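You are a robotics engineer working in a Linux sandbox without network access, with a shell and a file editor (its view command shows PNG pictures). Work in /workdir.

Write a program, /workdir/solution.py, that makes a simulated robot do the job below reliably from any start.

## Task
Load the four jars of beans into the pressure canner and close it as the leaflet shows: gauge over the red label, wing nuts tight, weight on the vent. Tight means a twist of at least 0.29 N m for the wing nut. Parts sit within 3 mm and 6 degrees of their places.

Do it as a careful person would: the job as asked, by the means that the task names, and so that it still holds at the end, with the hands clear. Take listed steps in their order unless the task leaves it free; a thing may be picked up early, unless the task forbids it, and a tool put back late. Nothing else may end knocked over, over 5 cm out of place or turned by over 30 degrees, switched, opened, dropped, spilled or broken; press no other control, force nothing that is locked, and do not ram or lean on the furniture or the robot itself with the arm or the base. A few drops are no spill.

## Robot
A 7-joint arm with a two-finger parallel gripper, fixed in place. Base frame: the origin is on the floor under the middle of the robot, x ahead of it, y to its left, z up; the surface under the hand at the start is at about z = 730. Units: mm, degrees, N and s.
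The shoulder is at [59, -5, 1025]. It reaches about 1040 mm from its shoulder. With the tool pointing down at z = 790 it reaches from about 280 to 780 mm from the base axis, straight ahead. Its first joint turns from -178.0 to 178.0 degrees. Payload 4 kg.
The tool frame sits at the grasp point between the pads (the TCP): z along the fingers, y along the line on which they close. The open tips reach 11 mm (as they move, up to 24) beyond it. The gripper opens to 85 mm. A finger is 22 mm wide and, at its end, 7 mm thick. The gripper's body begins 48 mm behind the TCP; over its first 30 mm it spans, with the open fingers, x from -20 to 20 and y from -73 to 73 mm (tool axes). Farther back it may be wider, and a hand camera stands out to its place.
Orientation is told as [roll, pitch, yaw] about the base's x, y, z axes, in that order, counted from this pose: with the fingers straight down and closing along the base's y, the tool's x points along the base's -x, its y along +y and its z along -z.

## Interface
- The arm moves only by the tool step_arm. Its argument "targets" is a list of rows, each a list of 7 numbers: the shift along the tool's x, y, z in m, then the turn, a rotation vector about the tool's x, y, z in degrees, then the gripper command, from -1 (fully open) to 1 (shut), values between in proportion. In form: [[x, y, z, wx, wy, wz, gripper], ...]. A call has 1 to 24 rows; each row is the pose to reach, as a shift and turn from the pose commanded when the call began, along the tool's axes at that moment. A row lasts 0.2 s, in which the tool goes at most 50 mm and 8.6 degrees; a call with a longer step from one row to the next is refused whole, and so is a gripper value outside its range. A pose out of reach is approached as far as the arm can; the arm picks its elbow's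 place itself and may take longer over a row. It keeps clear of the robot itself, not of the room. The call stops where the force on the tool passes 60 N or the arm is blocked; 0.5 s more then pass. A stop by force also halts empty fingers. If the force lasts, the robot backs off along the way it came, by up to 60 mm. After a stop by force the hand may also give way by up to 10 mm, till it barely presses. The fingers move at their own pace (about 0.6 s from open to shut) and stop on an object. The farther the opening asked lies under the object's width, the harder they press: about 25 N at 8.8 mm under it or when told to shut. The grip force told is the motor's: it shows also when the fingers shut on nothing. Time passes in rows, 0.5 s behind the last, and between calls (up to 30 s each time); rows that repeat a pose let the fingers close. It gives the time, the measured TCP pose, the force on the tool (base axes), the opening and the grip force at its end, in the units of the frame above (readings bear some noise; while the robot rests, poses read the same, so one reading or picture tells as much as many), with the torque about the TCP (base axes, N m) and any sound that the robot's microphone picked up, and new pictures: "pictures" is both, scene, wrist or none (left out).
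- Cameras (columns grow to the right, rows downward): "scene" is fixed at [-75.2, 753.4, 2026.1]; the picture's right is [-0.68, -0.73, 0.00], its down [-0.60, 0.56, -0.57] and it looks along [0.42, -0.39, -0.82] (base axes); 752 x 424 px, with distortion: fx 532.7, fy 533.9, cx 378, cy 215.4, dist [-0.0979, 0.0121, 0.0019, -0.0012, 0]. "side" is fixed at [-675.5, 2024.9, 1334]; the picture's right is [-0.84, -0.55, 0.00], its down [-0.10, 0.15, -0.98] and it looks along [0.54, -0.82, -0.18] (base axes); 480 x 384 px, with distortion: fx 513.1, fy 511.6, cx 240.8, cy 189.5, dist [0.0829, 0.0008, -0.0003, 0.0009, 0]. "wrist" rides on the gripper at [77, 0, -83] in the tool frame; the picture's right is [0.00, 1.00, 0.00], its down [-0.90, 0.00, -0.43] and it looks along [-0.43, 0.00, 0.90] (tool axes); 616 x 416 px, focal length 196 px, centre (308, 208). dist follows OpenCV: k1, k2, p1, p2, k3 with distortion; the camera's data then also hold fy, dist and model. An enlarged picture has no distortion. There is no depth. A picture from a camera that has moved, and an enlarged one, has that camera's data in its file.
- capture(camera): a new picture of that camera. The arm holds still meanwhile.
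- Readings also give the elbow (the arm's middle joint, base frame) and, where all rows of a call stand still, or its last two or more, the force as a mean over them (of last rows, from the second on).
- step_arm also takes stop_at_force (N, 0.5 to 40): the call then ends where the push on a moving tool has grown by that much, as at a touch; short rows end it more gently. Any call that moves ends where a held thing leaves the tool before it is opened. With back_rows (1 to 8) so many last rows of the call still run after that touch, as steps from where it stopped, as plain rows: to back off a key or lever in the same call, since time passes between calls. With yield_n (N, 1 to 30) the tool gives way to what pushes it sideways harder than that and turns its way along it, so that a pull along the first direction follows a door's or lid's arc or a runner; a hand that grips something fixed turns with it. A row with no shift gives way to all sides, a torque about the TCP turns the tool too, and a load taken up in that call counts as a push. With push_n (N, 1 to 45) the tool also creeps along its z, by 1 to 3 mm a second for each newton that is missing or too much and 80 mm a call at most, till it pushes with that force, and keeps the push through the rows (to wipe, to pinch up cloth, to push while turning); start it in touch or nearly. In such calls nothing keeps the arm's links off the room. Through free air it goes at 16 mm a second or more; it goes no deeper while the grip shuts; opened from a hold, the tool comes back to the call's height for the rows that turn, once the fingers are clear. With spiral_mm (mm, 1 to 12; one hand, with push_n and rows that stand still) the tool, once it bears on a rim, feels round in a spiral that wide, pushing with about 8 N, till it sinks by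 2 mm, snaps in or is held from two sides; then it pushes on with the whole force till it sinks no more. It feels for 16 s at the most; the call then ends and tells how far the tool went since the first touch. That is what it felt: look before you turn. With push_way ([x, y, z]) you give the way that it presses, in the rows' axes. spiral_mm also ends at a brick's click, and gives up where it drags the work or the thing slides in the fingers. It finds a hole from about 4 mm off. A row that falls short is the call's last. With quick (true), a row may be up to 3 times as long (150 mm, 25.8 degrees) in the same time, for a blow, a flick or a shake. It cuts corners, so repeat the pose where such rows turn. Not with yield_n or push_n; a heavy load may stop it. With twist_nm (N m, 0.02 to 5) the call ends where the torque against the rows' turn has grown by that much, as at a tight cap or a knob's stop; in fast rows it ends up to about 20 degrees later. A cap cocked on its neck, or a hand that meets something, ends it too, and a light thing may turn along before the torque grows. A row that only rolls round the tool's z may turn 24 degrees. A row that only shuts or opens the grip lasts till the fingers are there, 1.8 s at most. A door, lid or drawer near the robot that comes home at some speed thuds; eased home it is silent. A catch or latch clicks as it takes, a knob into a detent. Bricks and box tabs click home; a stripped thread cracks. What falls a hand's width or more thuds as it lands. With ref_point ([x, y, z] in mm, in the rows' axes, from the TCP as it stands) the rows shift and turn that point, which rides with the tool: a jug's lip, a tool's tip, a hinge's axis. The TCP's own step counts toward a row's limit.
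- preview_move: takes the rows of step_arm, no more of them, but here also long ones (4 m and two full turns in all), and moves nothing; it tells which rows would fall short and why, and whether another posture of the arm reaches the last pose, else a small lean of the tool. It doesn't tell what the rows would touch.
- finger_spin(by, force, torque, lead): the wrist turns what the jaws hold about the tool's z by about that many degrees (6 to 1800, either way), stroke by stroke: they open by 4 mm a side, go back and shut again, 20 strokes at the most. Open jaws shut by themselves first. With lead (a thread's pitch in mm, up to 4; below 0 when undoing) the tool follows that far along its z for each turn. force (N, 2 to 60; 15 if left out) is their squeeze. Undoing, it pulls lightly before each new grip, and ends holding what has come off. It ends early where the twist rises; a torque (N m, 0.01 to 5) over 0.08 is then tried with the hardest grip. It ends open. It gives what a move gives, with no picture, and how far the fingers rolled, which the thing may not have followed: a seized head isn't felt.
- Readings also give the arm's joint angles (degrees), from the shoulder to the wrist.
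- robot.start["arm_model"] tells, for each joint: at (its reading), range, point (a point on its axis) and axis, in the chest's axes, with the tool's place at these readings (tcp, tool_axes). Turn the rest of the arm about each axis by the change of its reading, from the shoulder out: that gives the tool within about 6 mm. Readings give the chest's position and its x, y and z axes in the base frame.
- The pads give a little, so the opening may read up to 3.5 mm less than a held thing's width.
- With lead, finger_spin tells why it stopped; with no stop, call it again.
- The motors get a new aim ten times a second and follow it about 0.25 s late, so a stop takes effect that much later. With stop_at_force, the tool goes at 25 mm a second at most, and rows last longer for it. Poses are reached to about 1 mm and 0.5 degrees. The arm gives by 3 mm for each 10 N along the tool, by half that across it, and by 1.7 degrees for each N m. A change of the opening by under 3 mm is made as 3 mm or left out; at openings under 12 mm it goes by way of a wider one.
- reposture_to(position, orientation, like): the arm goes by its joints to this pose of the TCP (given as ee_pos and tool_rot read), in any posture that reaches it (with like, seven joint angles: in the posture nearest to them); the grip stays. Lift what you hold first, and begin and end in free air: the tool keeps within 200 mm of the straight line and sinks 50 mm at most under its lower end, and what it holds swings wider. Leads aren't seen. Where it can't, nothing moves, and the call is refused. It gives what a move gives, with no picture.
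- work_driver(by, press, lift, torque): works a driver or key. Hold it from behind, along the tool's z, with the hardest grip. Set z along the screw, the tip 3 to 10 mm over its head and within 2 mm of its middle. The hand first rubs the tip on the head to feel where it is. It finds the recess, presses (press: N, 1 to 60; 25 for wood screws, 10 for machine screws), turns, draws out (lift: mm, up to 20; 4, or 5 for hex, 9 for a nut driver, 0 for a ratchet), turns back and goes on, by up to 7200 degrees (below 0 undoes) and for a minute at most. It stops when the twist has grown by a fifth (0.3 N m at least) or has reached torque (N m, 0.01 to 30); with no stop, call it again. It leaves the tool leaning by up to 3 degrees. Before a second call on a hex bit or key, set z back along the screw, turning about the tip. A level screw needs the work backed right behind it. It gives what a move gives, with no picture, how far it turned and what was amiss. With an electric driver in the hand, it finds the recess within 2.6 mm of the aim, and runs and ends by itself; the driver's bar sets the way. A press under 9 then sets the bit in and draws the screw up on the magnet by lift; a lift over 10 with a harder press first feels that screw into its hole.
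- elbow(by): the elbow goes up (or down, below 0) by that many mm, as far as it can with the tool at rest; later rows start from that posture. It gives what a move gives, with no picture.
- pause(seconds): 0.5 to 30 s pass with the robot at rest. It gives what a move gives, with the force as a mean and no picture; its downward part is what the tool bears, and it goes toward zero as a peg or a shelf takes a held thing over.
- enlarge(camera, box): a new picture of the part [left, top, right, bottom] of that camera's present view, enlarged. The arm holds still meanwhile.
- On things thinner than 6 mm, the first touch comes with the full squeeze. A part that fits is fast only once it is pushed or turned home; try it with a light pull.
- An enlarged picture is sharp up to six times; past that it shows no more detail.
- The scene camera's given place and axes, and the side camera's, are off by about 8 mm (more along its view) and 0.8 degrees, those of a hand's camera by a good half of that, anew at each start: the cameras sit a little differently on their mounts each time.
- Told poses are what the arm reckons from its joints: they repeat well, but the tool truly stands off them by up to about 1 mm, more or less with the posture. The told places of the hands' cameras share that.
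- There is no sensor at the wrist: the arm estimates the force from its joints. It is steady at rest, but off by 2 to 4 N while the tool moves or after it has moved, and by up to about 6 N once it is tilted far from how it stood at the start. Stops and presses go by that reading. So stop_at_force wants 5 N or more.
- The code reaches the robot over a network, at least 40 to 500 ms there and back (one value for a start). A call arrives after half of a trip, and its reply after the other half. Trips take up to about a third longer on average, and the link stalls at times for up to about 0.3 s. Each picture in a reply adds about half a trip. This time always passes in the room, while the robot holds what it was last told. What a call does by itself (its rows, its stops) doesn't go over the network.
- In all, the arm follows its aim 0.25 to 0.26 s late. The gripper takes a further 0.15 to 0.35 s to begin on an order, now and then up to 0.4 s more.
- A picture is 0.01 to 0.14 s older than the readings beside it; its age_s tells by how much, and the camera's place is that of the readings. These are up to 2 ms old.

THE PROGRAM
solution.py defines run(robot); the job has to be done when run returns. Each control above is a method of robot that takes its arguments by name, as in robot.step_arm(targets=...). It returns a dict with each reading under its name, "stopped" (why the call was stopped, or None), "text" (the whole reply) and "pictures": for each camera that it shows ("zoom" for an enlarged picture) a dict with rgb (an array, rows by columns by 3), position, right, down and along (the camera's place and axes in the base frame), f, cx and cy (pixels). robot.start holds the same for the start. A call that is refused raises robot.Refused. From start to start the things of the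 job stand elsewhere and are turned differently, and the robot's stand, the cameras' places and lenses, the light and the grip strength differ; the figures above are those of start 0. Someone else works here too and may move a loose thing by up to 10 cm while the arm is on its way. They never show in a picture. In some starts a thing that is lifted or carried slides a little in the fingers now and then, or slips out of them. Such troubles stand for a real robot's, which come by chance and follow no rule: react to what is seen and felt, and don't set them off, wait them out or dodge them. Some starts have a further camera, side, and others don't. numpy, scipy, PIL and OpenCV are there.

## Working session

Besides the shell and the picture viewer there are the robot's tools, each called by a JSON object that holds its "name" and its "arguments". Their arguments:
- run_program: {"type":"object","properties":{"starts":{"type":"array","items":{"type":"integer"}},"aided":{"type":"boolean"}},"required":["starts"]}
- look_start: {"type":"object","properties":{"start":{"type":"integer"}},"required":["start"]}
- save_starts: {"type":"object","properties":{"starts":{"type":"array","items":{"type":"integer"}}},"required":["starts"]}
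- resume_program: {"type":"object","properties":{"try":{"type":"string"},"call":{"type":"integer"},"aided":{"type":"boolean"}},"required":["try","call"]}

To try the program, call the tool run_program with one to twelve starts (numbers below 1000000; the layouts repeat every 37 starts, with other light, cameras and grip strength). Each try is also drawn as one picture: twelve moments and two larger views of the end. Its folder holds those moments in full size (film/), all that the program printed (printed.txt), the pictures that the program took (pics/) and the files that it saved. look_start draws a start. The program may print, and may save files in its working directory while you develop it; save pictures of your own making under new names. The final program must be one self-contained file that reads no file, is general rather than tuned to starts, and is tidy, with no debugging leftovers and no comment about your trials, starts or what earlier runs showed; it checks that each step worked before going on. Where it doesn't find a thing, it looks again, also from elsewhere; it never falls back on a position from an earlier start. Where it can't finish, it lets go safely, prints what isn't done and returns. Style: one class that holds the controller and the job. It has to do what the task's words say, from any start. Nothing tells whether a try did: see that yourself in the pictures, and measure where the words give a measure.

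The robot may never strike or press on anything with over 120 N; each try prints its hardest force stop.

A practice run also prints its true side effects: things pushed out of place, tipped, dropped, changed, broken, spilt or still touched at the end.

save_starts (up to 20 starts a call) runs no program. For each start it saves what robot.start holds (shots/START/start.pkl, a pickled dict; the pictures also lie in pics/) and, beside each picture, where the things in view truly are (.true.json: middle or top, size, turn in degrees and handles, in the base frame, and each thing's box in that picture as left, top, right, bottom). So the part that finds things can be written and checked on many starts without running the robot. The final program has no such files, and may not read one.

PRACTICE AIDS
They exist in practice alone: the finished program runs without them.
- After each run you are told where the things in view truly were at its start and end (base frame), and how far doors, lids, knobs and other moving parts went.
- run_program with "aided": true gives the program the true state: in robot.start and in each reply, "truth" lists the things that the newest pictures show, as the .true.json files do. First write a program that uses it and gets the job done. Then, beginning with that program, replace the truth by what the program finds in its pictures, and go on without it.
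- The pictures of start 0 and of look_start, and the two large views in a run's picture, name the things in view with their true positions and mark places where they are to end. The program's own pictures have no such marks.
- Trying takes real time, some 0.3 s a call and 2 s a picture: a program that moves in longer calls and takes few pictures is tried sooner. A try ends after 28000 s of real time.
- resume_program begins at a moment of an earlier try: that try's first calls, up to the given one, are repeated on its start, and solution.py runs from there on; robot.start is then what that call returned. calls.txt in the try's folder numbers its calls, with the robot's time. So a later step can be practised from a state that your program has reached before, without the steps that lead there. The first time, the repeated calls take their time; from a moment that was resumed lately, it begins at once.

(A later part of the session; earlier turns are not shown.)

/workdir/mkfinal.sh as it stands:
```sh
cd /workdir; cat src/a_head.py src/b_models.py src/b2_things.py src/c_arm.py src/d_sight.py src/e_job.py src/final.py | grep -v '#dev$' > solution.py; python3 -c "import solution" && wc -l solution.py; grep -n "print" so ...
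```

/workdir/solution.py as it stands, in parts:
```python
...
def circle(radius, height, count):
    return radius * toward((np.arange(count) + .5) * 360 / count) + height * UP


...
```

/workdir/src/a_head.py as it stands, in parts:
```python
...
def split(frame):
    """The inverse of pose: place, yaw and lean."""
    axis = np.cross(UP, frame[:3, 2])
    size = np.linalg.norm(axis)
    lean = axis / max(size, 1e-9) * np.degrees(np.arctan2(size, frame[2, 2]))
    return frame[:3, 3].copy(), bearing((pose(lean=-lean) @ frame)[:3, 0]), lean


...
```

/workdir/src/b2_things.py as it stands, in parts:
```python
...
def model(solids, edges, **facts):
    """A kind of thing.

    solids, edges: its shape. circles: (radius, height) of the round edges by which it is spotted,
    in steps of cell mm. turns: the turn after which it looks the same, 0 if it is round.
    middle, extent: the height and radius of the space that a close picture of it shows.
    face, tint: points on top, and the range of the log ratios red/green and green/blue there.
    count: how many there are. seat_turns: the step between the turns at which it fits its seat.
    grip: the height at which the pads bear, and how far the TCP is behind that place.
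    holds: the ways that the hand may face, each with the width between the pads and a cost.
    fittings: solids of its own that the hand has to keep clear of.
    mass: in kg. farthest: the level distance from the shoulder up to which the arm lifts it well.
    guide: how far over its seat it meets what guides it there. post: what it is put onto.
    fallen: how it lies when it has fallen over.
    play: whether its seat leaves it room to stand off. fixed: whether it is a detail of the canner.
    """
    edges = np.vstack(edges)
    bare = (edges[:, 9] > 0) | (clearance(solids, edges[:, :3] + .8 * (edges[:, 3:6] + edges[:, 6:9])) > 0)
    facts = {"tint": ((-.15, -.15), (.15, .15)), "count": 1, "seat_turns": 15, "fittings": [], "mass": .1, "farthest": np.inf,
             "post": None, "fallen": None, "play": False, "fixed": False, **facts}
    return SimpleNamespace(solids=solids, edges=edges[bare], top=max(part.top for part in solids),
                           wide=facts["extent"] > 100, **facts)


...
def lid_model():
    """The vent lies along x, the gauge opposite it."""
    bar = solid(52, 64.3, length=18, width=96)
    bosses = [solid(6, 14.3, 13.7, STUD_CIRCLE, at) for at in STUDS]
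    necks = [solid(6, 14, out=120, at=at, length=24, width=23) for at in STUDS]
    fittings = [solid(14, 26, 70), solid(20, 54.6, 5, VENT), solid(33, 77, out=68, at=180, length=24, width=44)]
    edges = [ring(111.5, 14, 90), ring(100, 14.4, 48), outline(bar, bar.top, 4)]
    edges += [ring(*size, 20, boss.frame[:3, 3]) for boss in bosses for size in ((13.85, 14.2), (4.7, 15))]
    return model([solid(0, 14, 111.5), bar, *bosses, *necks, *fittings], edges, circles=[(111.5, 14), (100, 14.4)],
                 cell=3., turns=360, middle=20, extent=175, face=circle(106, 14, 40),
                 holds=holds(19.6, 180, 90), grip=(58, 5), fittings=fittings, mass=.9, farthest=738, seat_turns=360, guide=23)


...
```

```bash
cd /workdir; python3 - <<'E'
p='src/b2_things.py'
s=open(p).read()
s=s.replace('''    facts = {"tint": ((-.15, -.15), (.15, .15)), "count": 1, "seat_turns": 15, "fittings": [], "mass": .1, "farthest": np.inf,
             "post": None, "fallen": None, "play": False, "fixed": False, **facts}''','''    facts = {"tint": ((-.15, -.15), (.15, .15)), "count": 1, "seat_turns": 15, "fittings": [], "mass": .1,
             "farthest": np.inf, "post": None, "fallen": None, "play": False, "fixed": False, **facts}''')
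s=s.replace('''                 cell=3., turns=360, middle=20, extent=175, face=circle(106, 14, 40),
                 holds=holds(19.6, 180, 90), grip=(58, 5), fittings=fittings, mass=.9, farthest=738, seat_turns=360, guide=23)''','''                 cell=3., turns=360, middle=20, extent=175, face=circle(106, 14, 40), holds=holds(19.6, 180, 90),
                 grip=(58, 5), fittings=fittings, mass=.9, farthest=738, seat_turns=360, guide=23)''')
open(p,'w').write(s)
E
sh mkfinal.sh; awk 'length>120{print FILENAME": "FNR": "$0}' solution.py; cp -r src /tmp/src_bak7
```

```text
1599 solution.py
1593:            print("Not done: " + "; ".join(name for name, _ in steps) + ". Cause: " + str(trouble))
```

{"name": "run_program", "arguments": {"starts": [46,47,48,49]}}

```text
start 46: the program ran to its end; ended at 1675 s after 734 calls; force stops 0; side effects: none; picture: runs/045_start46/film.png
truly, at the start (base frame, mm): canner pot middle [427.0, 478.0, 813.0], turned -43.0 degrees; jar rack middle [189.0, 748.0, 792.0], turned -143.0 degrees; bean jar middle [8.0, 669.0, 782.0], turned 132.0 degrees; bean jar middle [77.0, 583.0, 782.0], turned 21.0 degrees; bean jar middle [163.0, 515.0, 782.0], turned -143.0 degrees; bean jar middle [206.0, 401.0, 782.0], turned 94.0 degrees; canner lid middle [704.0, 276.0, 768.0], turned 3.0 degrees; vent weight middle [642.0, 19.0, 750.0], turned 163.0 degrees; wing nut middle [271.0, 358.0, 742.0], turned -120.0 degrees; wing nut middle [355.0, 300.0, 742.0], turned 92.0 degrees; wing nut middle [570.0, 5.0, 742.0], turned 164.0 degrees
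truly, at the end (base frame, mm): canner pot middle [427.0, 478.0, 813.0], turned -44.0 degrees; jar rack middle [415.0, 465.0, 798.0], turned -135.0 degrees; bean jar middle [415.0, 525.0, 796.0], turned 134.0 degrees; bean jar middle [355.0, 465.0, 796.0], turned -69.0 degrees; bean jar middle [475.0, 464.0, 796.0], turned 128.0 degrees; bean jar middle [416.0, 405.0, 796.0], turned 107.0 degrees; canner lid middle [427.0, 478.0, 906.0], turned -44.0 degrees; vent weight middle [457.0, 511.0, 923.0], turned -164.0 degrees; wing nut middle [452.0, 337.0, 895.0], turned 119.0 degrees; wing nut middle [285.0, 496.0, 895.0], turned -138.0 degrees; wing nut middle [506.0, 561.0, 895.0], turned 54.0 degrees; leaflet middle [439.0, 839.0, 863.0], turned -45.0 degrees

start 47: the program ran to its end; ended at 1512 s after 727 calls; force stops 0; side effects: none; picture: runs/045_start47/film.png
truly, at the start (base frame, mm): canner pot middle [576.0, 459.0, 813.0], turned -47.0 degrees; jar rack middle [401.0, 673.0, 792.0], turned -42.0 degrees; bean jar middle [149.0, 630.0, 782.0], turned -171.0 degrees; bean jar middle [211.0, 550.0, 782.0], turned -47.0 degrees; bean jar middle [286.0, 472.0, 782.0], turned 13.0 degrees; bean jar middle [407.0, 358.0, 782.0], turned 144.0 degrees; canner lid middle [805.0, 246.0, 768.0], turned -57.0 degrees; vent weight middle [734.0, 39.0, 750.0], turned -119.0 degrees; wing nut middle [515.0, 214.0, 742.0], turned 13.0 degrees; wing nut middle [477.0, 310.0, 742.0], turned 141.0 degrees; wing nut middle [607.0, 162.0, 742.0], turned -119.0 degrees
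truly, at the end (base frame, mm): canner pot middle [576.0, 459.0, 813.0], turned -47.0 degrees; jar rack middle [564.0, 448.0, 798.0], turned -47.0 degrees; bean jar middle [624.0, 444.0, 796.0], turned 107.0 degrees; bean jar middle [566.0, 507.0, 796.0], turned -40.0 degrees; bean jar middle [561.0, 389.0, 796.0], turned 38.0 degrees; bean jar middle [503.0, 450.0, 796.0], turned -76.0 degrees; canner lid middle [576.0, 458.0, 906.0], turned -48.0 degrees; vent weight middle [610.0, 488.0, 923.0], turned -80.0 degrees; wing nut middle [436.0, 487.0, 895.0], turned 40.0 degrees; wing nut middle [592.0, 317.0, 895.0], turned 40.0 degrees; wing nut middle [661.0, 537.0, 895.0], turned -169.0 degrees; leaflet middle [604.0, 806.0, 863.0], turned -47.0 degrees

start 48: the program ran to its end; ended at 1824 s after 800 calls; force stops 0; side effects: none; picture: runs/045_start48/film.png
truly, at the start (base frame, mm): canner pot middle [631.0, 42.0, 813.0], turned -86.0 degrees; jar rack middle [674.0, 341.0, 792.0], turned -150.0 degrees; bean jar middle [442.0, 470.0, 782.0], turned -63.0 degrees; bean jar middle [445.0, 300.0, 782.0], turned -78.0 degrees; bean jar middle [433.0, 176.0, 782.0], turned -15.0 degrees; bean jar middle [400.0, -36.0, 782.0], turned 170.0 degrees; canner lid middle [730.0, -316.0, 768.0], turned -125.0 degrees; vent weight middle [462.0, -391.0, 750.0], turned 92.0 degrees; wing nut middle [419.0, 47.0, 742.0], turned 15.0 degrees; wing nut middle [508.0, -152.0, 742.0], turned -108.0 degrees; wing nut middle [453.0, -458.0, 742.0], turned 101.0 degrees
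truly, at the end (base frame, mm): canner pot middle [631.0, 42.0, 813.0], turned -86.0 degrees; jar rack middle [614.0, 41.0, 798.0], turned -176.0 degrees; bean jar middle [574.0, -4.0, 796.0], turned -61.0 degrees; bean jar middle [660.0, 2.0, 796.0], turned -166.0 degrees; bean jar middle [653.0, 86.0, 796.0], turned 13.0 degrees; bean jar middle [570.0, 81.0, 796.0], turned 129.0 degrees; canner lid middle [630.0, 42.0, 906.0], turned -86.0 degrees; vent weight middle [675.0, 45.0, 923.0], turned 140.0 degrees; wing nut middle [554.0, -78.0, 895.0], turned -45.0 degrees; wing nut middle [540.0, 151.0, 895.0], turned -16.0 degrees; wing nut middle [746.0, 49.0, 895.0], turned 153.0 degrees

start 49: the program ran to its end; ended at 1431 s after 714 calls; force stops 0; side effects: none; picture: runs/045_start49/film.png
truly, at the start (base frame, mm): canner pot middle [640.0, 75.0, 813.0], turned -94.0 degrees; jar rack middle [633.0, 350.0, 792.0], turned -90.0 degrees; bean jar middle [455.0, 508.0, 782.0], turned -93.0 degrees; bean jar middle [480.0, 426.0, 782.0], turned -101.0 degrees; bean jar middle [453.0, 306.0, 782.0], turned -68.0 degrees; bean jar middle [441.0, 199.0, 782.0], turned -54.0 degrees; canner lid middle [705.0, -239.0, 768.0], turned 97.0 degrees; vent weight middle [519.0, -124.0, 750.0], turned -154.0 degrees; wing nut middle [420.0, 37.0, 742.0], turned 37.0 degrees; wing nut middle [444.0, 116.0, 742.0], turned -2.0 degrees; wing nut middle [494.0, -259.0, 742.0], turned 153.0 degrees
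truly, at the end (base frame, mm): canner pot middle [640.0, 74.0, 813.0], turned -94.0 degrees; jar rack middle [624.0, 76.0, 798.0], turned -94.0 degrees; bean jar middle [584.0, 118.0, 796.0], turned 170.0 degrees; bean jar middle [580.0, 36.0, 796.0], turned -98.0 degrees; bean jar middle [663.0, 30.0, 796.0], turned -148.0 degrees; bean jar middle [669.0, 114.0, 796.0], turned -40.0 degrees; canner lid middle [641.0, 75.0, 906.0], turned -94.0 degrees; vent weight middle [686.0, 71.0, 923.0], turned -108.0 degrees; wing nut middle [563.0, 195.0, 895.0], turned -23.0 degrees; wing nut middle [549.0, -35.0, 895.0], turned 173.0 degrees; wing nut middle [755.0, 67.0, 895.0], turned 168.0 degrees
```

```bash
cd /workdir; for d in runs/045_*; do echo $d; cat $d/printed.txt; ls $d; done; tail -30 runs/045_start46/calls.txt
```

```text
runs/045_start46
calls.txt
film
film.png
pics
printed.txt
solution.py
runs/045_start47
calls.txt
film
film.png
pics
printed.txt
solution.py
runs/045_start48
calls.txt
film
film.png
pics
printed.txt
solution.py
runs/045_start49
calls.txt
film
film.png
pics
printed.txt
solution.py
705 1629.3 s step_arm
706 1630.5 s step_arm
707 1632.1 s step_arm
708 1632.4 s capture
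709 1632.9 s enlarge
710 1633.3 s enlarge
711 1634.7 s step_arm
712 1640.8 s step_arm
713 1642.5 s step_arm
714 1642.8 s enlarge
715 1644.7 s step_arm
716 1645.0 s enlarge
717 1648.2 s step_arm
718 1648.4 s enlarge
719 1651.0 s step_arm
720 1655.8 s step_arm
721 1656.8 s step_arm
722 1657.0 s enlarge
723 1657.5 s enlarge
724 1659.3 s step_arm
725 1659.6 s enlarge
726 1661.9 s step_arm
727 1662.2 s enlarge
728 1663.9 s step_arm
729 1668.3 s step_arm
730 1668.6 s enlarge
731 1670.7 s step_arm
732 1673.1 s step_arm
733 1673.4 s enlarge
734 1675.1 s step_arm
```

View /workdir/runs/045_start46/film.png

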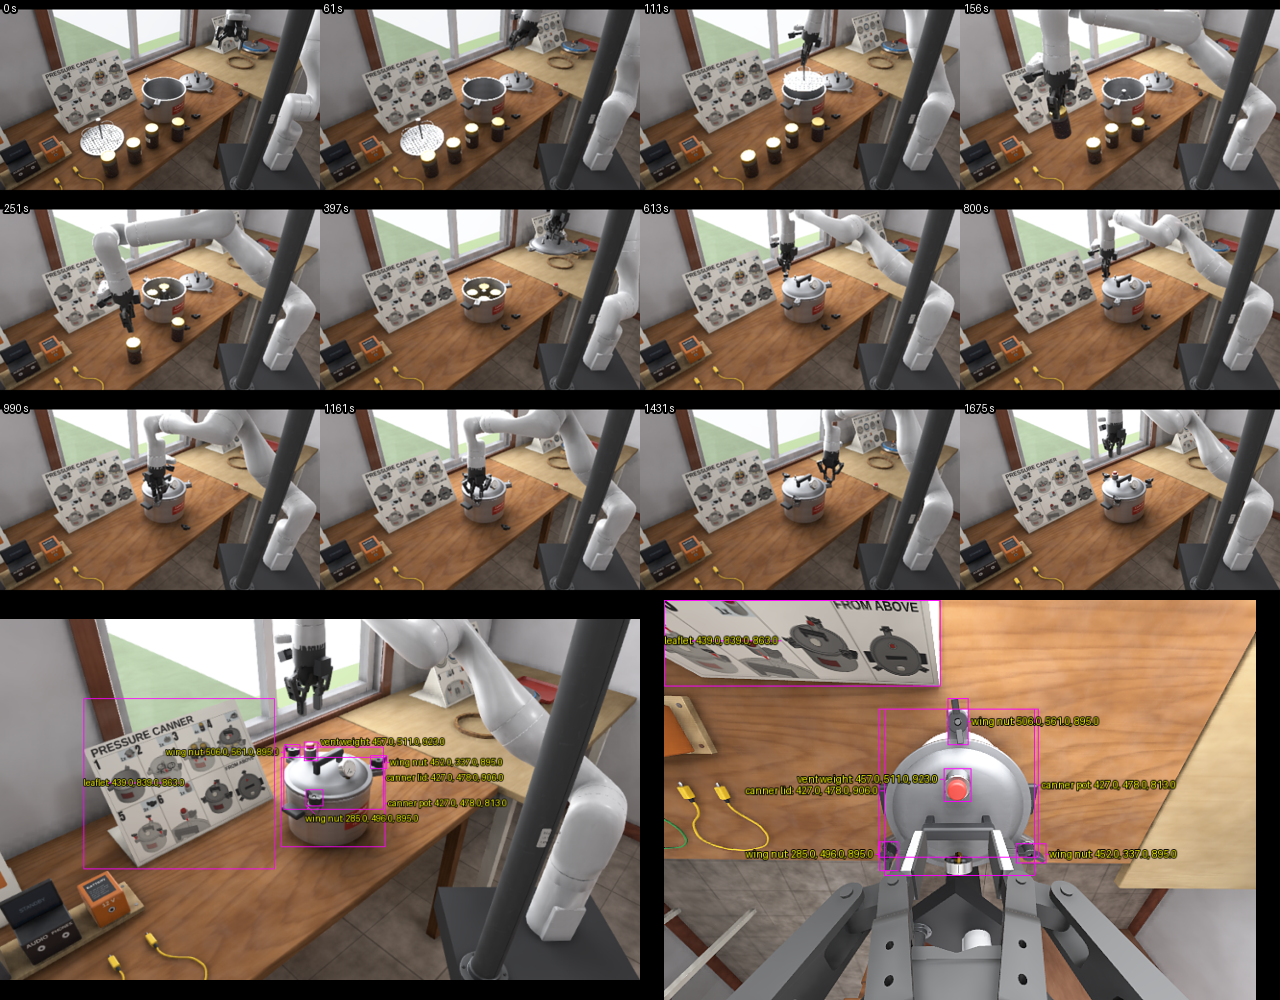

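```bash
cd /workdir; ls; ls tmp | head -100; ls runs/045_start46/film; ls runs | head -30
```

```text
base.py
exp.py
fit.py
mk.sh
mkexp.py
mkfinal.sh
mkres.py
mont.py
pics
rep.py
runs
shots
solution.py
src
start0
sub.py
tmp
R.pkl
a.png
b.png
c.png
cal.pkl
chk.py
ds.py
e1.py
e10.py
e11.py
e12.py
e2.py
e3.py
e4.py
e5.py
e6.py
e7.py
e8.py
e9.py
ed1.py
geo.py
geo2.py
h.py
hv.py
l1.py
lay.py
layouts.json
m.png
m1.py
m2.py
m3.py
mask.png
o.png
p.pkl
p1.py
p2.py
p3.py
p4.py
p5.py
q.py
shp.py
shp2.py
shp3.py
shp4.py
t.py
t1.py
t10.py
t11.py
t12.py
t13.py
t14.py
t15.py
t2.py
t20.py
t21.py
t22.pkl
t22.py
t23.py
t24.pkl
t24.py
t25.py
t26.py
t27.py
t28.py
t3.py
t4.py
t5.py
t6.py
t7.py
t8.py
t9.py
00_0s.png
01_61s.png
02_111s.png
03_156s.png
04_251s.png
05_397s.png
06_613s.png
07_800s.png
08_990s.png
09_1161s.png
10_1431s.png
11_1675s.png
002_start0
003_start0
004_start0
005_start0
006_start0
007_start0
008_start0
009_start0
010_start0
011_start0
012_start0
013_start0
014_start19
014_start7
015_start0
015_start1
015_start2
015_start3
015_start4
015_start5
015_start6
015_start8
015_start9
016_start0
017_start0
018_start0
019_start0
020_start0
021_start0
022_start0
```

```bash
cd /workdir; ls runs/045_start46/pics | head -30; ls pics | head
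```

```text
000_scene.json
000_scene.png
000_side.json
000_side.png
000_wrist.json
000_wrist.png
003_wrist.json
003_wrist.png
007_zoom.json
007_zoom.png
011_zoom.json
011_zoom.png
016_zoom.json
016_zoom.png
021_zoom.json
021_zoom.png
026_zoom.json
026_zoom.png
030_wrist.json
030_wrist.png
031_zoom.json
031_zoom.png
032_zoom.json
032_zoom.png
033_zoom.json
033_zoom.png
034_zoom.json
034_zoom.png
035_zoom.json
035_zoom.png
```

```bash
cd /workdir; ls runs/002_start0/pics runs/003_start0/pics; cat runs/002_start0/solution.py | head -40
```

```text
runs/002_start0/pics:
000_scene.json
000_scene.png
000_side.json
000_side.png
000_wrist.json
000_wrist.png
001_zoom.json
001_zoom.png
002_zoom.json
002_zoom.png
003_zoom.json
003_zoom.png
004_zoom.json
004_zoom.png
005_zoom.json
005_zoom.png
006_zoom.json
006_zoom.png
007_zoom.json
007_zoom.png
008_zoom.json
008_zoom.png

runs/003_start0/pics:
000_scene.json
000_scene.png
000_side.json
000_side.png
000_wrist.json
000_wrist.png
004_wrist.json
004_wrist.png
005_zoom.json
005_zoom.png
def run(robot):
    s = robot.start
    for k,v in s.items():
        if k!='pictures': print(k, v)
    r = robot.enlarge(camera='scene', box=[140,95,330,275])
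    print(r['text'])
    r = robot.enlarge(camera='scene', box=[145,150,240,270])
    r = robot.enlarge(camera='scene', box=[215,105,320,225])
    r = robot.enlarge(camera='scene', box=[350,130,470,240])
    r = robot.enlarge(camera='scene', box=[420,105,540,225])
    r = robot.enlarge(camera='scene', box=[280,205,400,325])
    r = robot.enlarge(camera='wrist', box=[250,150,390,270])
    r = robot.enlarge(camera='wrist', box=[270,50,450,150])
    print(r['text'])
    print({k:v for k,v in r['pictures']['zoom'].items() if k!='rgb'}, r['pictures']['zoom']['rgb'].shape)
```

View /workdir/runs/002_start0/pics/001_zoom.png

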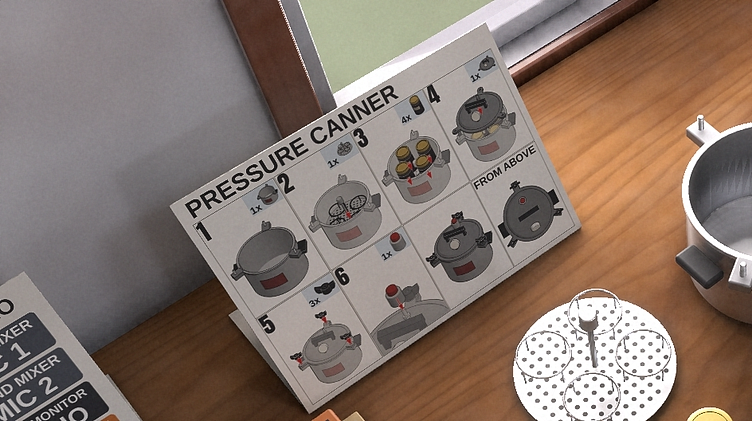

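View /workdir/runs/002_start0/pics/003_zoom.png

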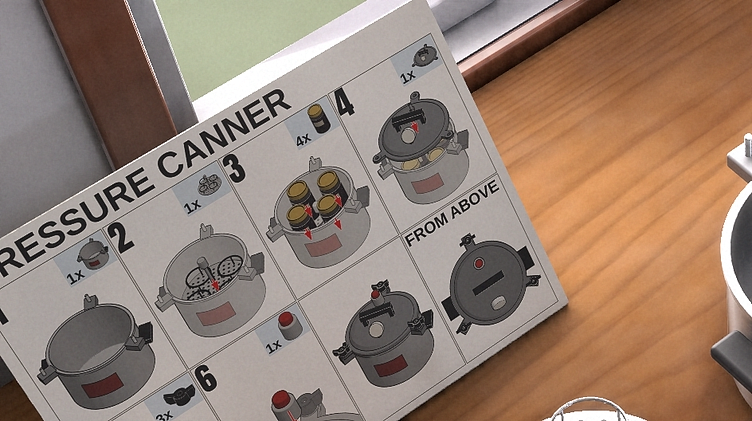

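{"name": "run_program", "arguments": {"starts": [20,21,22,23,24,25]}}

```text
start 20: the program ran to its end; ended at 1550 s after 747 calls; force stops 0; side effects: none; picture: runs/046_start20/film.png
truly, at the start (base frame, mm): canner pot middle [500.0, 403.0, 813.0], turned -47.0 degrees; jar rack middle [313.0, 598.0, 792.0], turned -51.0 degrees; bean jar middle [86.0, 606.0, 782.0], turned 117.0 degrees; bean jar middle [180.0, 490.0, 782.0], turned -28.0 degrees; bean jar middle [259.0, 363.0, 782.0], turned 79.0 degrees; bean jar middle [329.0, 241.0, 782.0], turned 127.0 degrees; canner lid middle [727.0, 169.0, 768.0], turned -42.0 degrees; vent weight middle [685.0, -63.0, 750.0], turned -103.0 degrees; wing nut middle [467.0, 187.0, 742.0], turned 18.0 degrees; wing nut middle [512.0, 90.0, 742.0], turned 17.0 degrees; wing nut middle [627.0, -21.0, 742.0], turned -91.0 degrees
truly, at the end (base frame, mm): canner pot middle [501.0, 403.0, 813.0], turned -47.0 degrees; jar rack middle [487.0, 391.0, 798.0], turned -47.0 degrees; bean jar middle [547.0, 389.0, 796.0], turned 35.0 degrees; bean jar middle [485.0, 331.0, 796.0], turned -18.0 degrees; bean jar middle [428.0, 393.0, 796.0], turned 19.0 degrees; bean jar middle [489.0, 450.0, 796.0], turned 180.0 degrees; canner lid middle [501.0, 403.0, 906.0], turned -47.0 degrees; vent weight middle [533.0, 433.0, 923.0], turned -51.0 degrees; wing nut middle [517.0, 261.0, 895.0], turned 8.0 degrees; wing nut middle [585.0, 481.0, 895.0], turned 20.0 degrees; wing nut middle [360.0, 430.0, 895.0], turned 31.0 degrees; leaflet middle [488.0, 814.0, 863.0], turned -44.0 degrees

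start 21: the program ran to its end; ended at 1536 s after 769 calls; force stops 0; side effects: none; picture: runs/046_start21/film.png
truly, at the start (base frame, mm): canner pot middle [654.0, 70.0, 813.0], turned -89.0 degrees; jar rack middle [652.0, 389.0, 792.0], turned -106.0 degrees; bean jar middle [475.0, 509.0, 782.0], turned -76.0 degrees; bean jar middle [470.0, 403.0, 782.0], turned -125.0 degrees; bean jar middle [480.0, 261.0, 782.0], turned 86.0 degrees; bean jar middle [429.0, 139.0, 782.0], turned -82.0 degrees; canner lid middle [634.0, -221.0, 768.0], turned -91.0 degrees; vent weight middle [462.0, -244.0, 750.0], turned -133.0 degrees; wing nut middle [454.0, -116.0, 742.0], turned -53.0 degrees; wing nut middle [494.0, -394.0, 742.0], turned -159.0 degrees; wing nut middle [427.0, -321.0, 742.0], turned -144.0 degrees
truly, at the end (base frame, mm): canner pot middle [654.0, 70.0, 813.0], turned -90.0 degrees; jar rack middle [638.0, 70.0, 798.0], turned -90.0 degrees; bean jar middle [680.0, 28.0, 796.0], turned -162.0 degrees; bean jar middle [679.0, 113.0, 796.0], turned -126.0 degrees; bean jar middle [594.0, 28.0, 796.0], turned 82.0 degrees; bean jar middle [595.0, 111.0, 796.0], turned -141.0 degrees; canner lid middle [654.0, 69.0, 906.0], turned -90.0 degrees; vent weight middle [699.0, 69.0, 923.0], turned -91.0 degrees; wing nut middle [569.0, 185.0, 895.0], turned -2.0 degrees; wing nut middle [769.0, 71.0, 895.0], turned 162.0 degrees; wing nut middle [570.0, -46.0, 895.0], turned 160.0 degrees

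start 22: the program ran to its end; ended at 1825 s after 888 calls; force stops 0; side effects: none; picture: runs/046_start22/film.png
truly, at the start (base frame, mm): canner pot middle [492.0, 386.0, 813.0], turned -45.0 degrees; jar rack middle [324.0, 600.0, 792.0], turned -42.0 degrees; bean jar middle [148.0, 650.0, 782.0], turned -48.0 degrees; bean jar middle [147.0, 529.0, 782.0], turned -35.0 degrees; bean jar middle [237.0, 441.0, 782.0], turned -40.0 degrees; bean jar middle [390.0, 232.0, 782.0], turned 106.0 degrees; canner lid middle [858.0, 261.0, 768.0], turned -17.0 degrees; vent weight middle [731.0, -9.0, 750.0], turned 32.0 degrees; wing nut middle [531.0, 36.0, 742.0], turned 142.0 degrees; wing nut middle [473.0, 149.0, 742.0], turned -110.0 degrees; wing nut middle [639.0, 113.0, 742.0], turned -162.0 degrees
truly, at the end (base frame, mm): canner pot middle [493.0, 386.0, 813.0], turned -45.0 degrees; jar rack middle [481.0, 373.0, 798.0], turned -46.0 degrees; bean jar middle [541.0, 372.0, 796.0], turned -125.0 degrees; bean jar middle [481.0, 433.0, 796.0], turned -27.0 degrees; bean jar middle [480.0, 314.0, 796.0], turned -24.0 degrees; bean jar middle [422.0, 374.0, 796.0], turned -167.0 degrees; canner lid middle [493.0, 386.0, 906.0], turned -45.0 degrees; vent weight middle [525.0, 418.0, 923.0], turned 79.0 degrees; wing nut middle [513.0, 244.0, 895.0], turned 5.0 degrees; wing nut middle [575.0, 466.0, 895.0], turned 25.0 degrees; wing nut middle [352.0, 408.0, 895.0], turned -152.0 degrees

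start 23: the program ran to its end; ended at 1769 s after 751 calls; force stops 0; side effects: none; picture: runs/046_start23/film.png
truly, at the start (base frame, mm): canner pot middle [533.0, 366.0, 813.0], turned -46.0 degrees; jar rack middle [339.0, 589.0, 792.0], turned 60.0 degrees; bean jar middle [104.0, 515.0, 782.0], turned 33.0 degrees; bean jar middle [165.0, 449.0, 782.0], turned -61.0 degrees; bean jar middle [255.0, 385.0, 782.0], turned -56.0 degrees; bean jar middle [276.0, 274.0, 782.0], turned -76.0 degrees; canner lid middle [874.0, 237.0, 768.0], turned -137.0 degrees; vent weight middle [603.0, 6.0, 750.0], turned 132.0 degrees; wing nut middle [556.0, 56.0, 742.0], turned -80.0 degrees; wing nut middle [583.0, 166.0, 742.0], turned -140.0 degrees; wing nut middle [741.0, 66.0, 742.0], turned -75.0 degrees
truly, at the end (base frame, mm): canner pot middle [533.0, 366.0, 813.0], turned -46.0 degrees; jar rack middle [521.0, 355.0, 798.0], turned 44.0 degrees; bean jar middle [522.0, 414.0, 796.0], turned 35.0 degrees; bean jar middle [520.0, 295.0, 796.0], turned -59.0 degrees; bean jar middle [581.0, 354.0, 796.0], turned -120.0 degrees; bean jar middle [461.0, 355.0, 796.0], turned -139.0 degrees; canner lid middle [533.0, 365.0, 906.0], turned -46.0 degrees; vent weight middle [565.0, 395.0, 923.0], turned 169.0 degrees; wing nut middle [393.0, 391.0, 895.0], turned 25.0 degrees; wing nut middle [552.0, 224.0, 895.0], turned -21.0 degrees; wing nut middle [616.0, 446.0, 895.0], turned 18.0 degrees

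start 24: the program ran to its end; ended at 1705 s after 715 calls; force stops 0; side effects: none; picture: runs/046_start24/film.png
truly, at the start (base frame, mm): canner pot middle [433.0, 468.0, 813.0], turned -45.0 degrees; jar rack middle [276.0, 698.0, 792.0], turned -37.0 degrees; bean jar middle [6.0, 670.0, 782.0], turned 25.0 degrees; bean jar middle [79.0, 603.0, 782.0], turned -49.0 degrees; bean jar middle [202.0, 420.0, 782.0], turned 69.0 degrees; bean jar middle [157.0, 511.0, 782.0], turned 26.0 degrees; canner lid middle [655.0, 275.0, 768.0], turned -50.0 degrees; vent weight middle [576.0, 92.0, 750.0], turned 47.0 degrees; wing nut middle [308.0, 313.0, 742.0], turned -131.0 degrees; wing nut middle [393.0, 254.0, 742.0], turned -172.0 degrees; wing nut middle [492.0, 171.0, 742.0], turned 49.0 degrees
truly, at the end (base frame, mm): canner pot middle [433.0, 467.0, 813.0], turned -45.0 degrees; jar rack middle [420.0, 455.0, 798.0], turned -45.0 degrees; bean jar middle [420.0, 516.0, 796.0], turned 20.0 degrees; bean jar middle [420.0, 395.0, 796.0], turned -47.0 degrees; bean jar middle [480.0, 455.0, 796.0], turned -6.0 degrees; bean jar middle [360.0, 455.0, 796.0], turned -50.0 degrees; canner lid middle [433.0, 467.0, 906.0], turned -46.0 degrees; vent weight middle [465.0, 498.0, 923.0], turned 65.0 degrees; wing nut middle [453.0, 326.0, 895.0], turned 115.0 degrees; wing nut middle [292.0, 490.0, 895.0], turned -135.0 degrees; wing nut middle [515.0, 548.0, 895.0], turned 28.0 degrees

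start 25: the program ran to its end; ended at 1604 s after 724 calls; force stops 0; side effects: none; picture: runs/046_start25/film.png
truly, at the start (base frame, mm): canner pot middle [595.0, 262.0, 813.0], turned -89.0 degrees; jar rack middle [597.0, 558.0, 792.0], turned 99.0 degrees; bean jar middle [380.0, 672.0, 782.0], turned -2.0 degrees; bean jar middle [400.0, 586.0, 782.0], turned -87.0 degrees; bean jar middle [392.0, 496.0, 782.0], turned -71.0 degrees; bean jar middle [410.0, 396.0, 782.0], turned -70.0 degrees; canner lid middle [695.0, -27.0, 768.0], turned -1.0 degrees; vent weight middle [400.0, 136.0, 750.0], turned 76.0 degrees; wing nut middle [393.0, 223.0, 742.0], turned 60.0 degrees; wing nut middle [472.0, 47.0, 742.0], turned 79.0 degrees; wing nut middle [481.0, -91.0, 742.0], turned -179.0 degrees
truly, at the end (base frame, mm): canner pot middle [595.0, 262.0, 813.0], turned -89.0 degrees; jar rack middle [579.0, 262.0, 798.0], turned 91.0 degrees; bean jar middle [618.0, 304.0, 796.0], turned -27.0 degrees; bean jar middle [620.0, 220.0, 796.0], turned 163.0 degrees; bean jar middle [535.0, 302.0, 796.0], turned 176.0 degrees; bean jar middle [537.0, 218.0, 796.0], turned -67.0 degrees; canner lid middle [594.0, 261.0, 906.0], turned -89.0 degrees; vent weight middle [640.0, 262.0, 923.0], turned 127.0 degrees; wing nut middle [508.0, 375.0, 895.0], turned 29.0 degrees; wing nut middle [513.0, 145.0, 895.0], turned 177.0 degrees; wing nut middle [710.0, 264.0, 895.0], turned 174.0 degrees
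```

```bash
cd /workdir; for d in runs/046_*; do echo $d $(cat $d/printed.txt); done; cat tmp/chk.py; cd tmp; python3 chk.py 043; python3 chk.py 042
```

```text
runs/046_start20
runs/046_start21
runs/046_start22
runs/046_start23
runs/046_start24
runs/046_start25
from h import *
import sys
def report(run):
    log=json.load(open(run+'/log.json')); last={}; jars=[]; nuts=[]; hist=[]
    for l in log:
        T=[(*true_pose(t),t) for t in l['truth'] if t['name'] in KIND]
        g=lambda k:[P for kk,P,t in T if kk==k]
        if g('pot') and g('rack') and apart(g('pot')[0],g('rack')[0])<10 and g('rack')[0][2,3]<740:
            s,r=gap(g('pot')[0],g('rack')[0]); last['rack']='%s %.0f'%(s[:2].round(1),wrap(r[2]-45,90))
            if not hist or hist[-1]!=last['rack']: hist.append(last['rack'])
            J=[P for P in g('jar') if apart(P,g('rack')[0])<75 and P[2,3]<748]
            if len(J)>=len(jars): jars=[(lambda p,q:'%.1f/%.1f'%(min(np.hypot(*(p-60*toward(a))[:2]) for a in (0.,90.,180.,270.)),min(np.hypot(*(q-60*toward(a+45))[:2]) for a in (0.,90.,180.,270.))))(gap(g('rack')[0],P)[0],gap(g('pot')[0],P)[0]) for P in J]
    return run[-11:],hist[:1],hist[-1:],jars
if __name__=='__main__':
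  for r in sorted(glob.glob('/workdir/runs/%s_*'%sys.argv[1])): print(*report(r))
043_start37 ['[1. 0.] 0'] ['[-0.1  1.1] 1'] ['0.9/1.4', '2.1/2.9', '1.1/2.0', '0.1/1.9']
043_start39 ['[-0.7 -0.2] 0'] ['[-0.   0.5] 0'] ['2.2/2.2', '1.3/1.4', '0.2/0.4', '1.1/0.9']
043_start40 ['[0.7 0.7] 0'] ['[-0.  -0.2] 0'] ['1.4/1.2', '0.8/0.7', '1.2/1.2', '2.0/2.2']
043_start41 ['[ 0.  -1.4] 0'] ['[ 0.7 -0.7] 0'] ['1.0/2.0', '0.0/1.0', '2.2/2.0', '2.0/2.3']
043_start42 ['[-0.8  0.9] 0'] ['[-0.8  0.9] -1'] ['1.2/0.7', '0.3/0.5', '2.2/0.7', '1.3/1.0']
043_start43 ['[-0.  -0.5] -1'] ['[-0.  -0.5] -1'] ['0.9/0.4', '0.9/0.6', '0.9/0.5', '1.3/0.7']
043_start44 ['[-2.1 -1. ] 0'] ['[-1.4 -0.2] 0'] ['0.8/2.2', '0.3/1.5', '1.8/2.9', '0.8/1.3']
043_start45 ['[-2.2  0.2] 0'] ['[-2.2 -0.1] 0'] ['2.8/2.9', '1.7/3.6', '2.2/3.1', '0.8/1.4']
042_start10 ['[1.4 0.9] 0'] ['[-0.   0.8] -1'] ['2.1/1.8', '1.1/0.9', '1.5/1.6', '1.5/0.6']
042_start16 ['[-0.   0.7] 0'] ['[-0.2 -0.7] 0'] ['0.5/0.3', '0.5/1.1', '0.5/1.3', '0.5/0.8']
042_start37 ['[0. 0.] -1'] ['[1.  0.7] 0'] ['1.2/1.0', '0.4/1.2', '0.4/1.6', '0.4/0.9']
042_start38 ['[0.7 0.7] 1'] ['[-0.7  0.7] 1'] ['1.0/1.0', '0.0/1.4', '0.0/1.4', '1.4/1.4']
042_start39 ['[-0.8  1.2] -6'] ['[-1.4  0.5] 0'] ['0.9/2.2', '0.9/2.3', '1.6/1.7', '0.2/1.6']
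042_start44 ['[-2.7 -1.7] 0'] ['[-0.8  0.6] 0'] ['0.3/0.8', '1.1/1.9', '1.1/0.7', '0.8/1.5']
```

```bash
cd /workdir; cat > tmp/ends.py <<'E'
import sys, glob
from PIL import Image, ImageDraw
fs = sorted(glob.glob('runs/%s_*/film.png' % sys.argv[1]), key=lambda f: int(f.split('start')[1].split('/')[0]))
W = 2; H = (len(fs) + 1) // 2
out = Image.new('RGB', (W * 880, H * 280))
for i, f in enumerate(fs):
    im = Image.open(f).crop((0, 595, 1280, 1000)).resize((880, 278))
    ImageDraw.Draw(im).text((4, 2), f.split('/')[1], fill='white')
    out.paste(im, (i % 2 * 880, i // 2 * 280))
out.save('tmp/ends.png')
E
python3 tmp/ends.py 046
```

```text
(no output)
```

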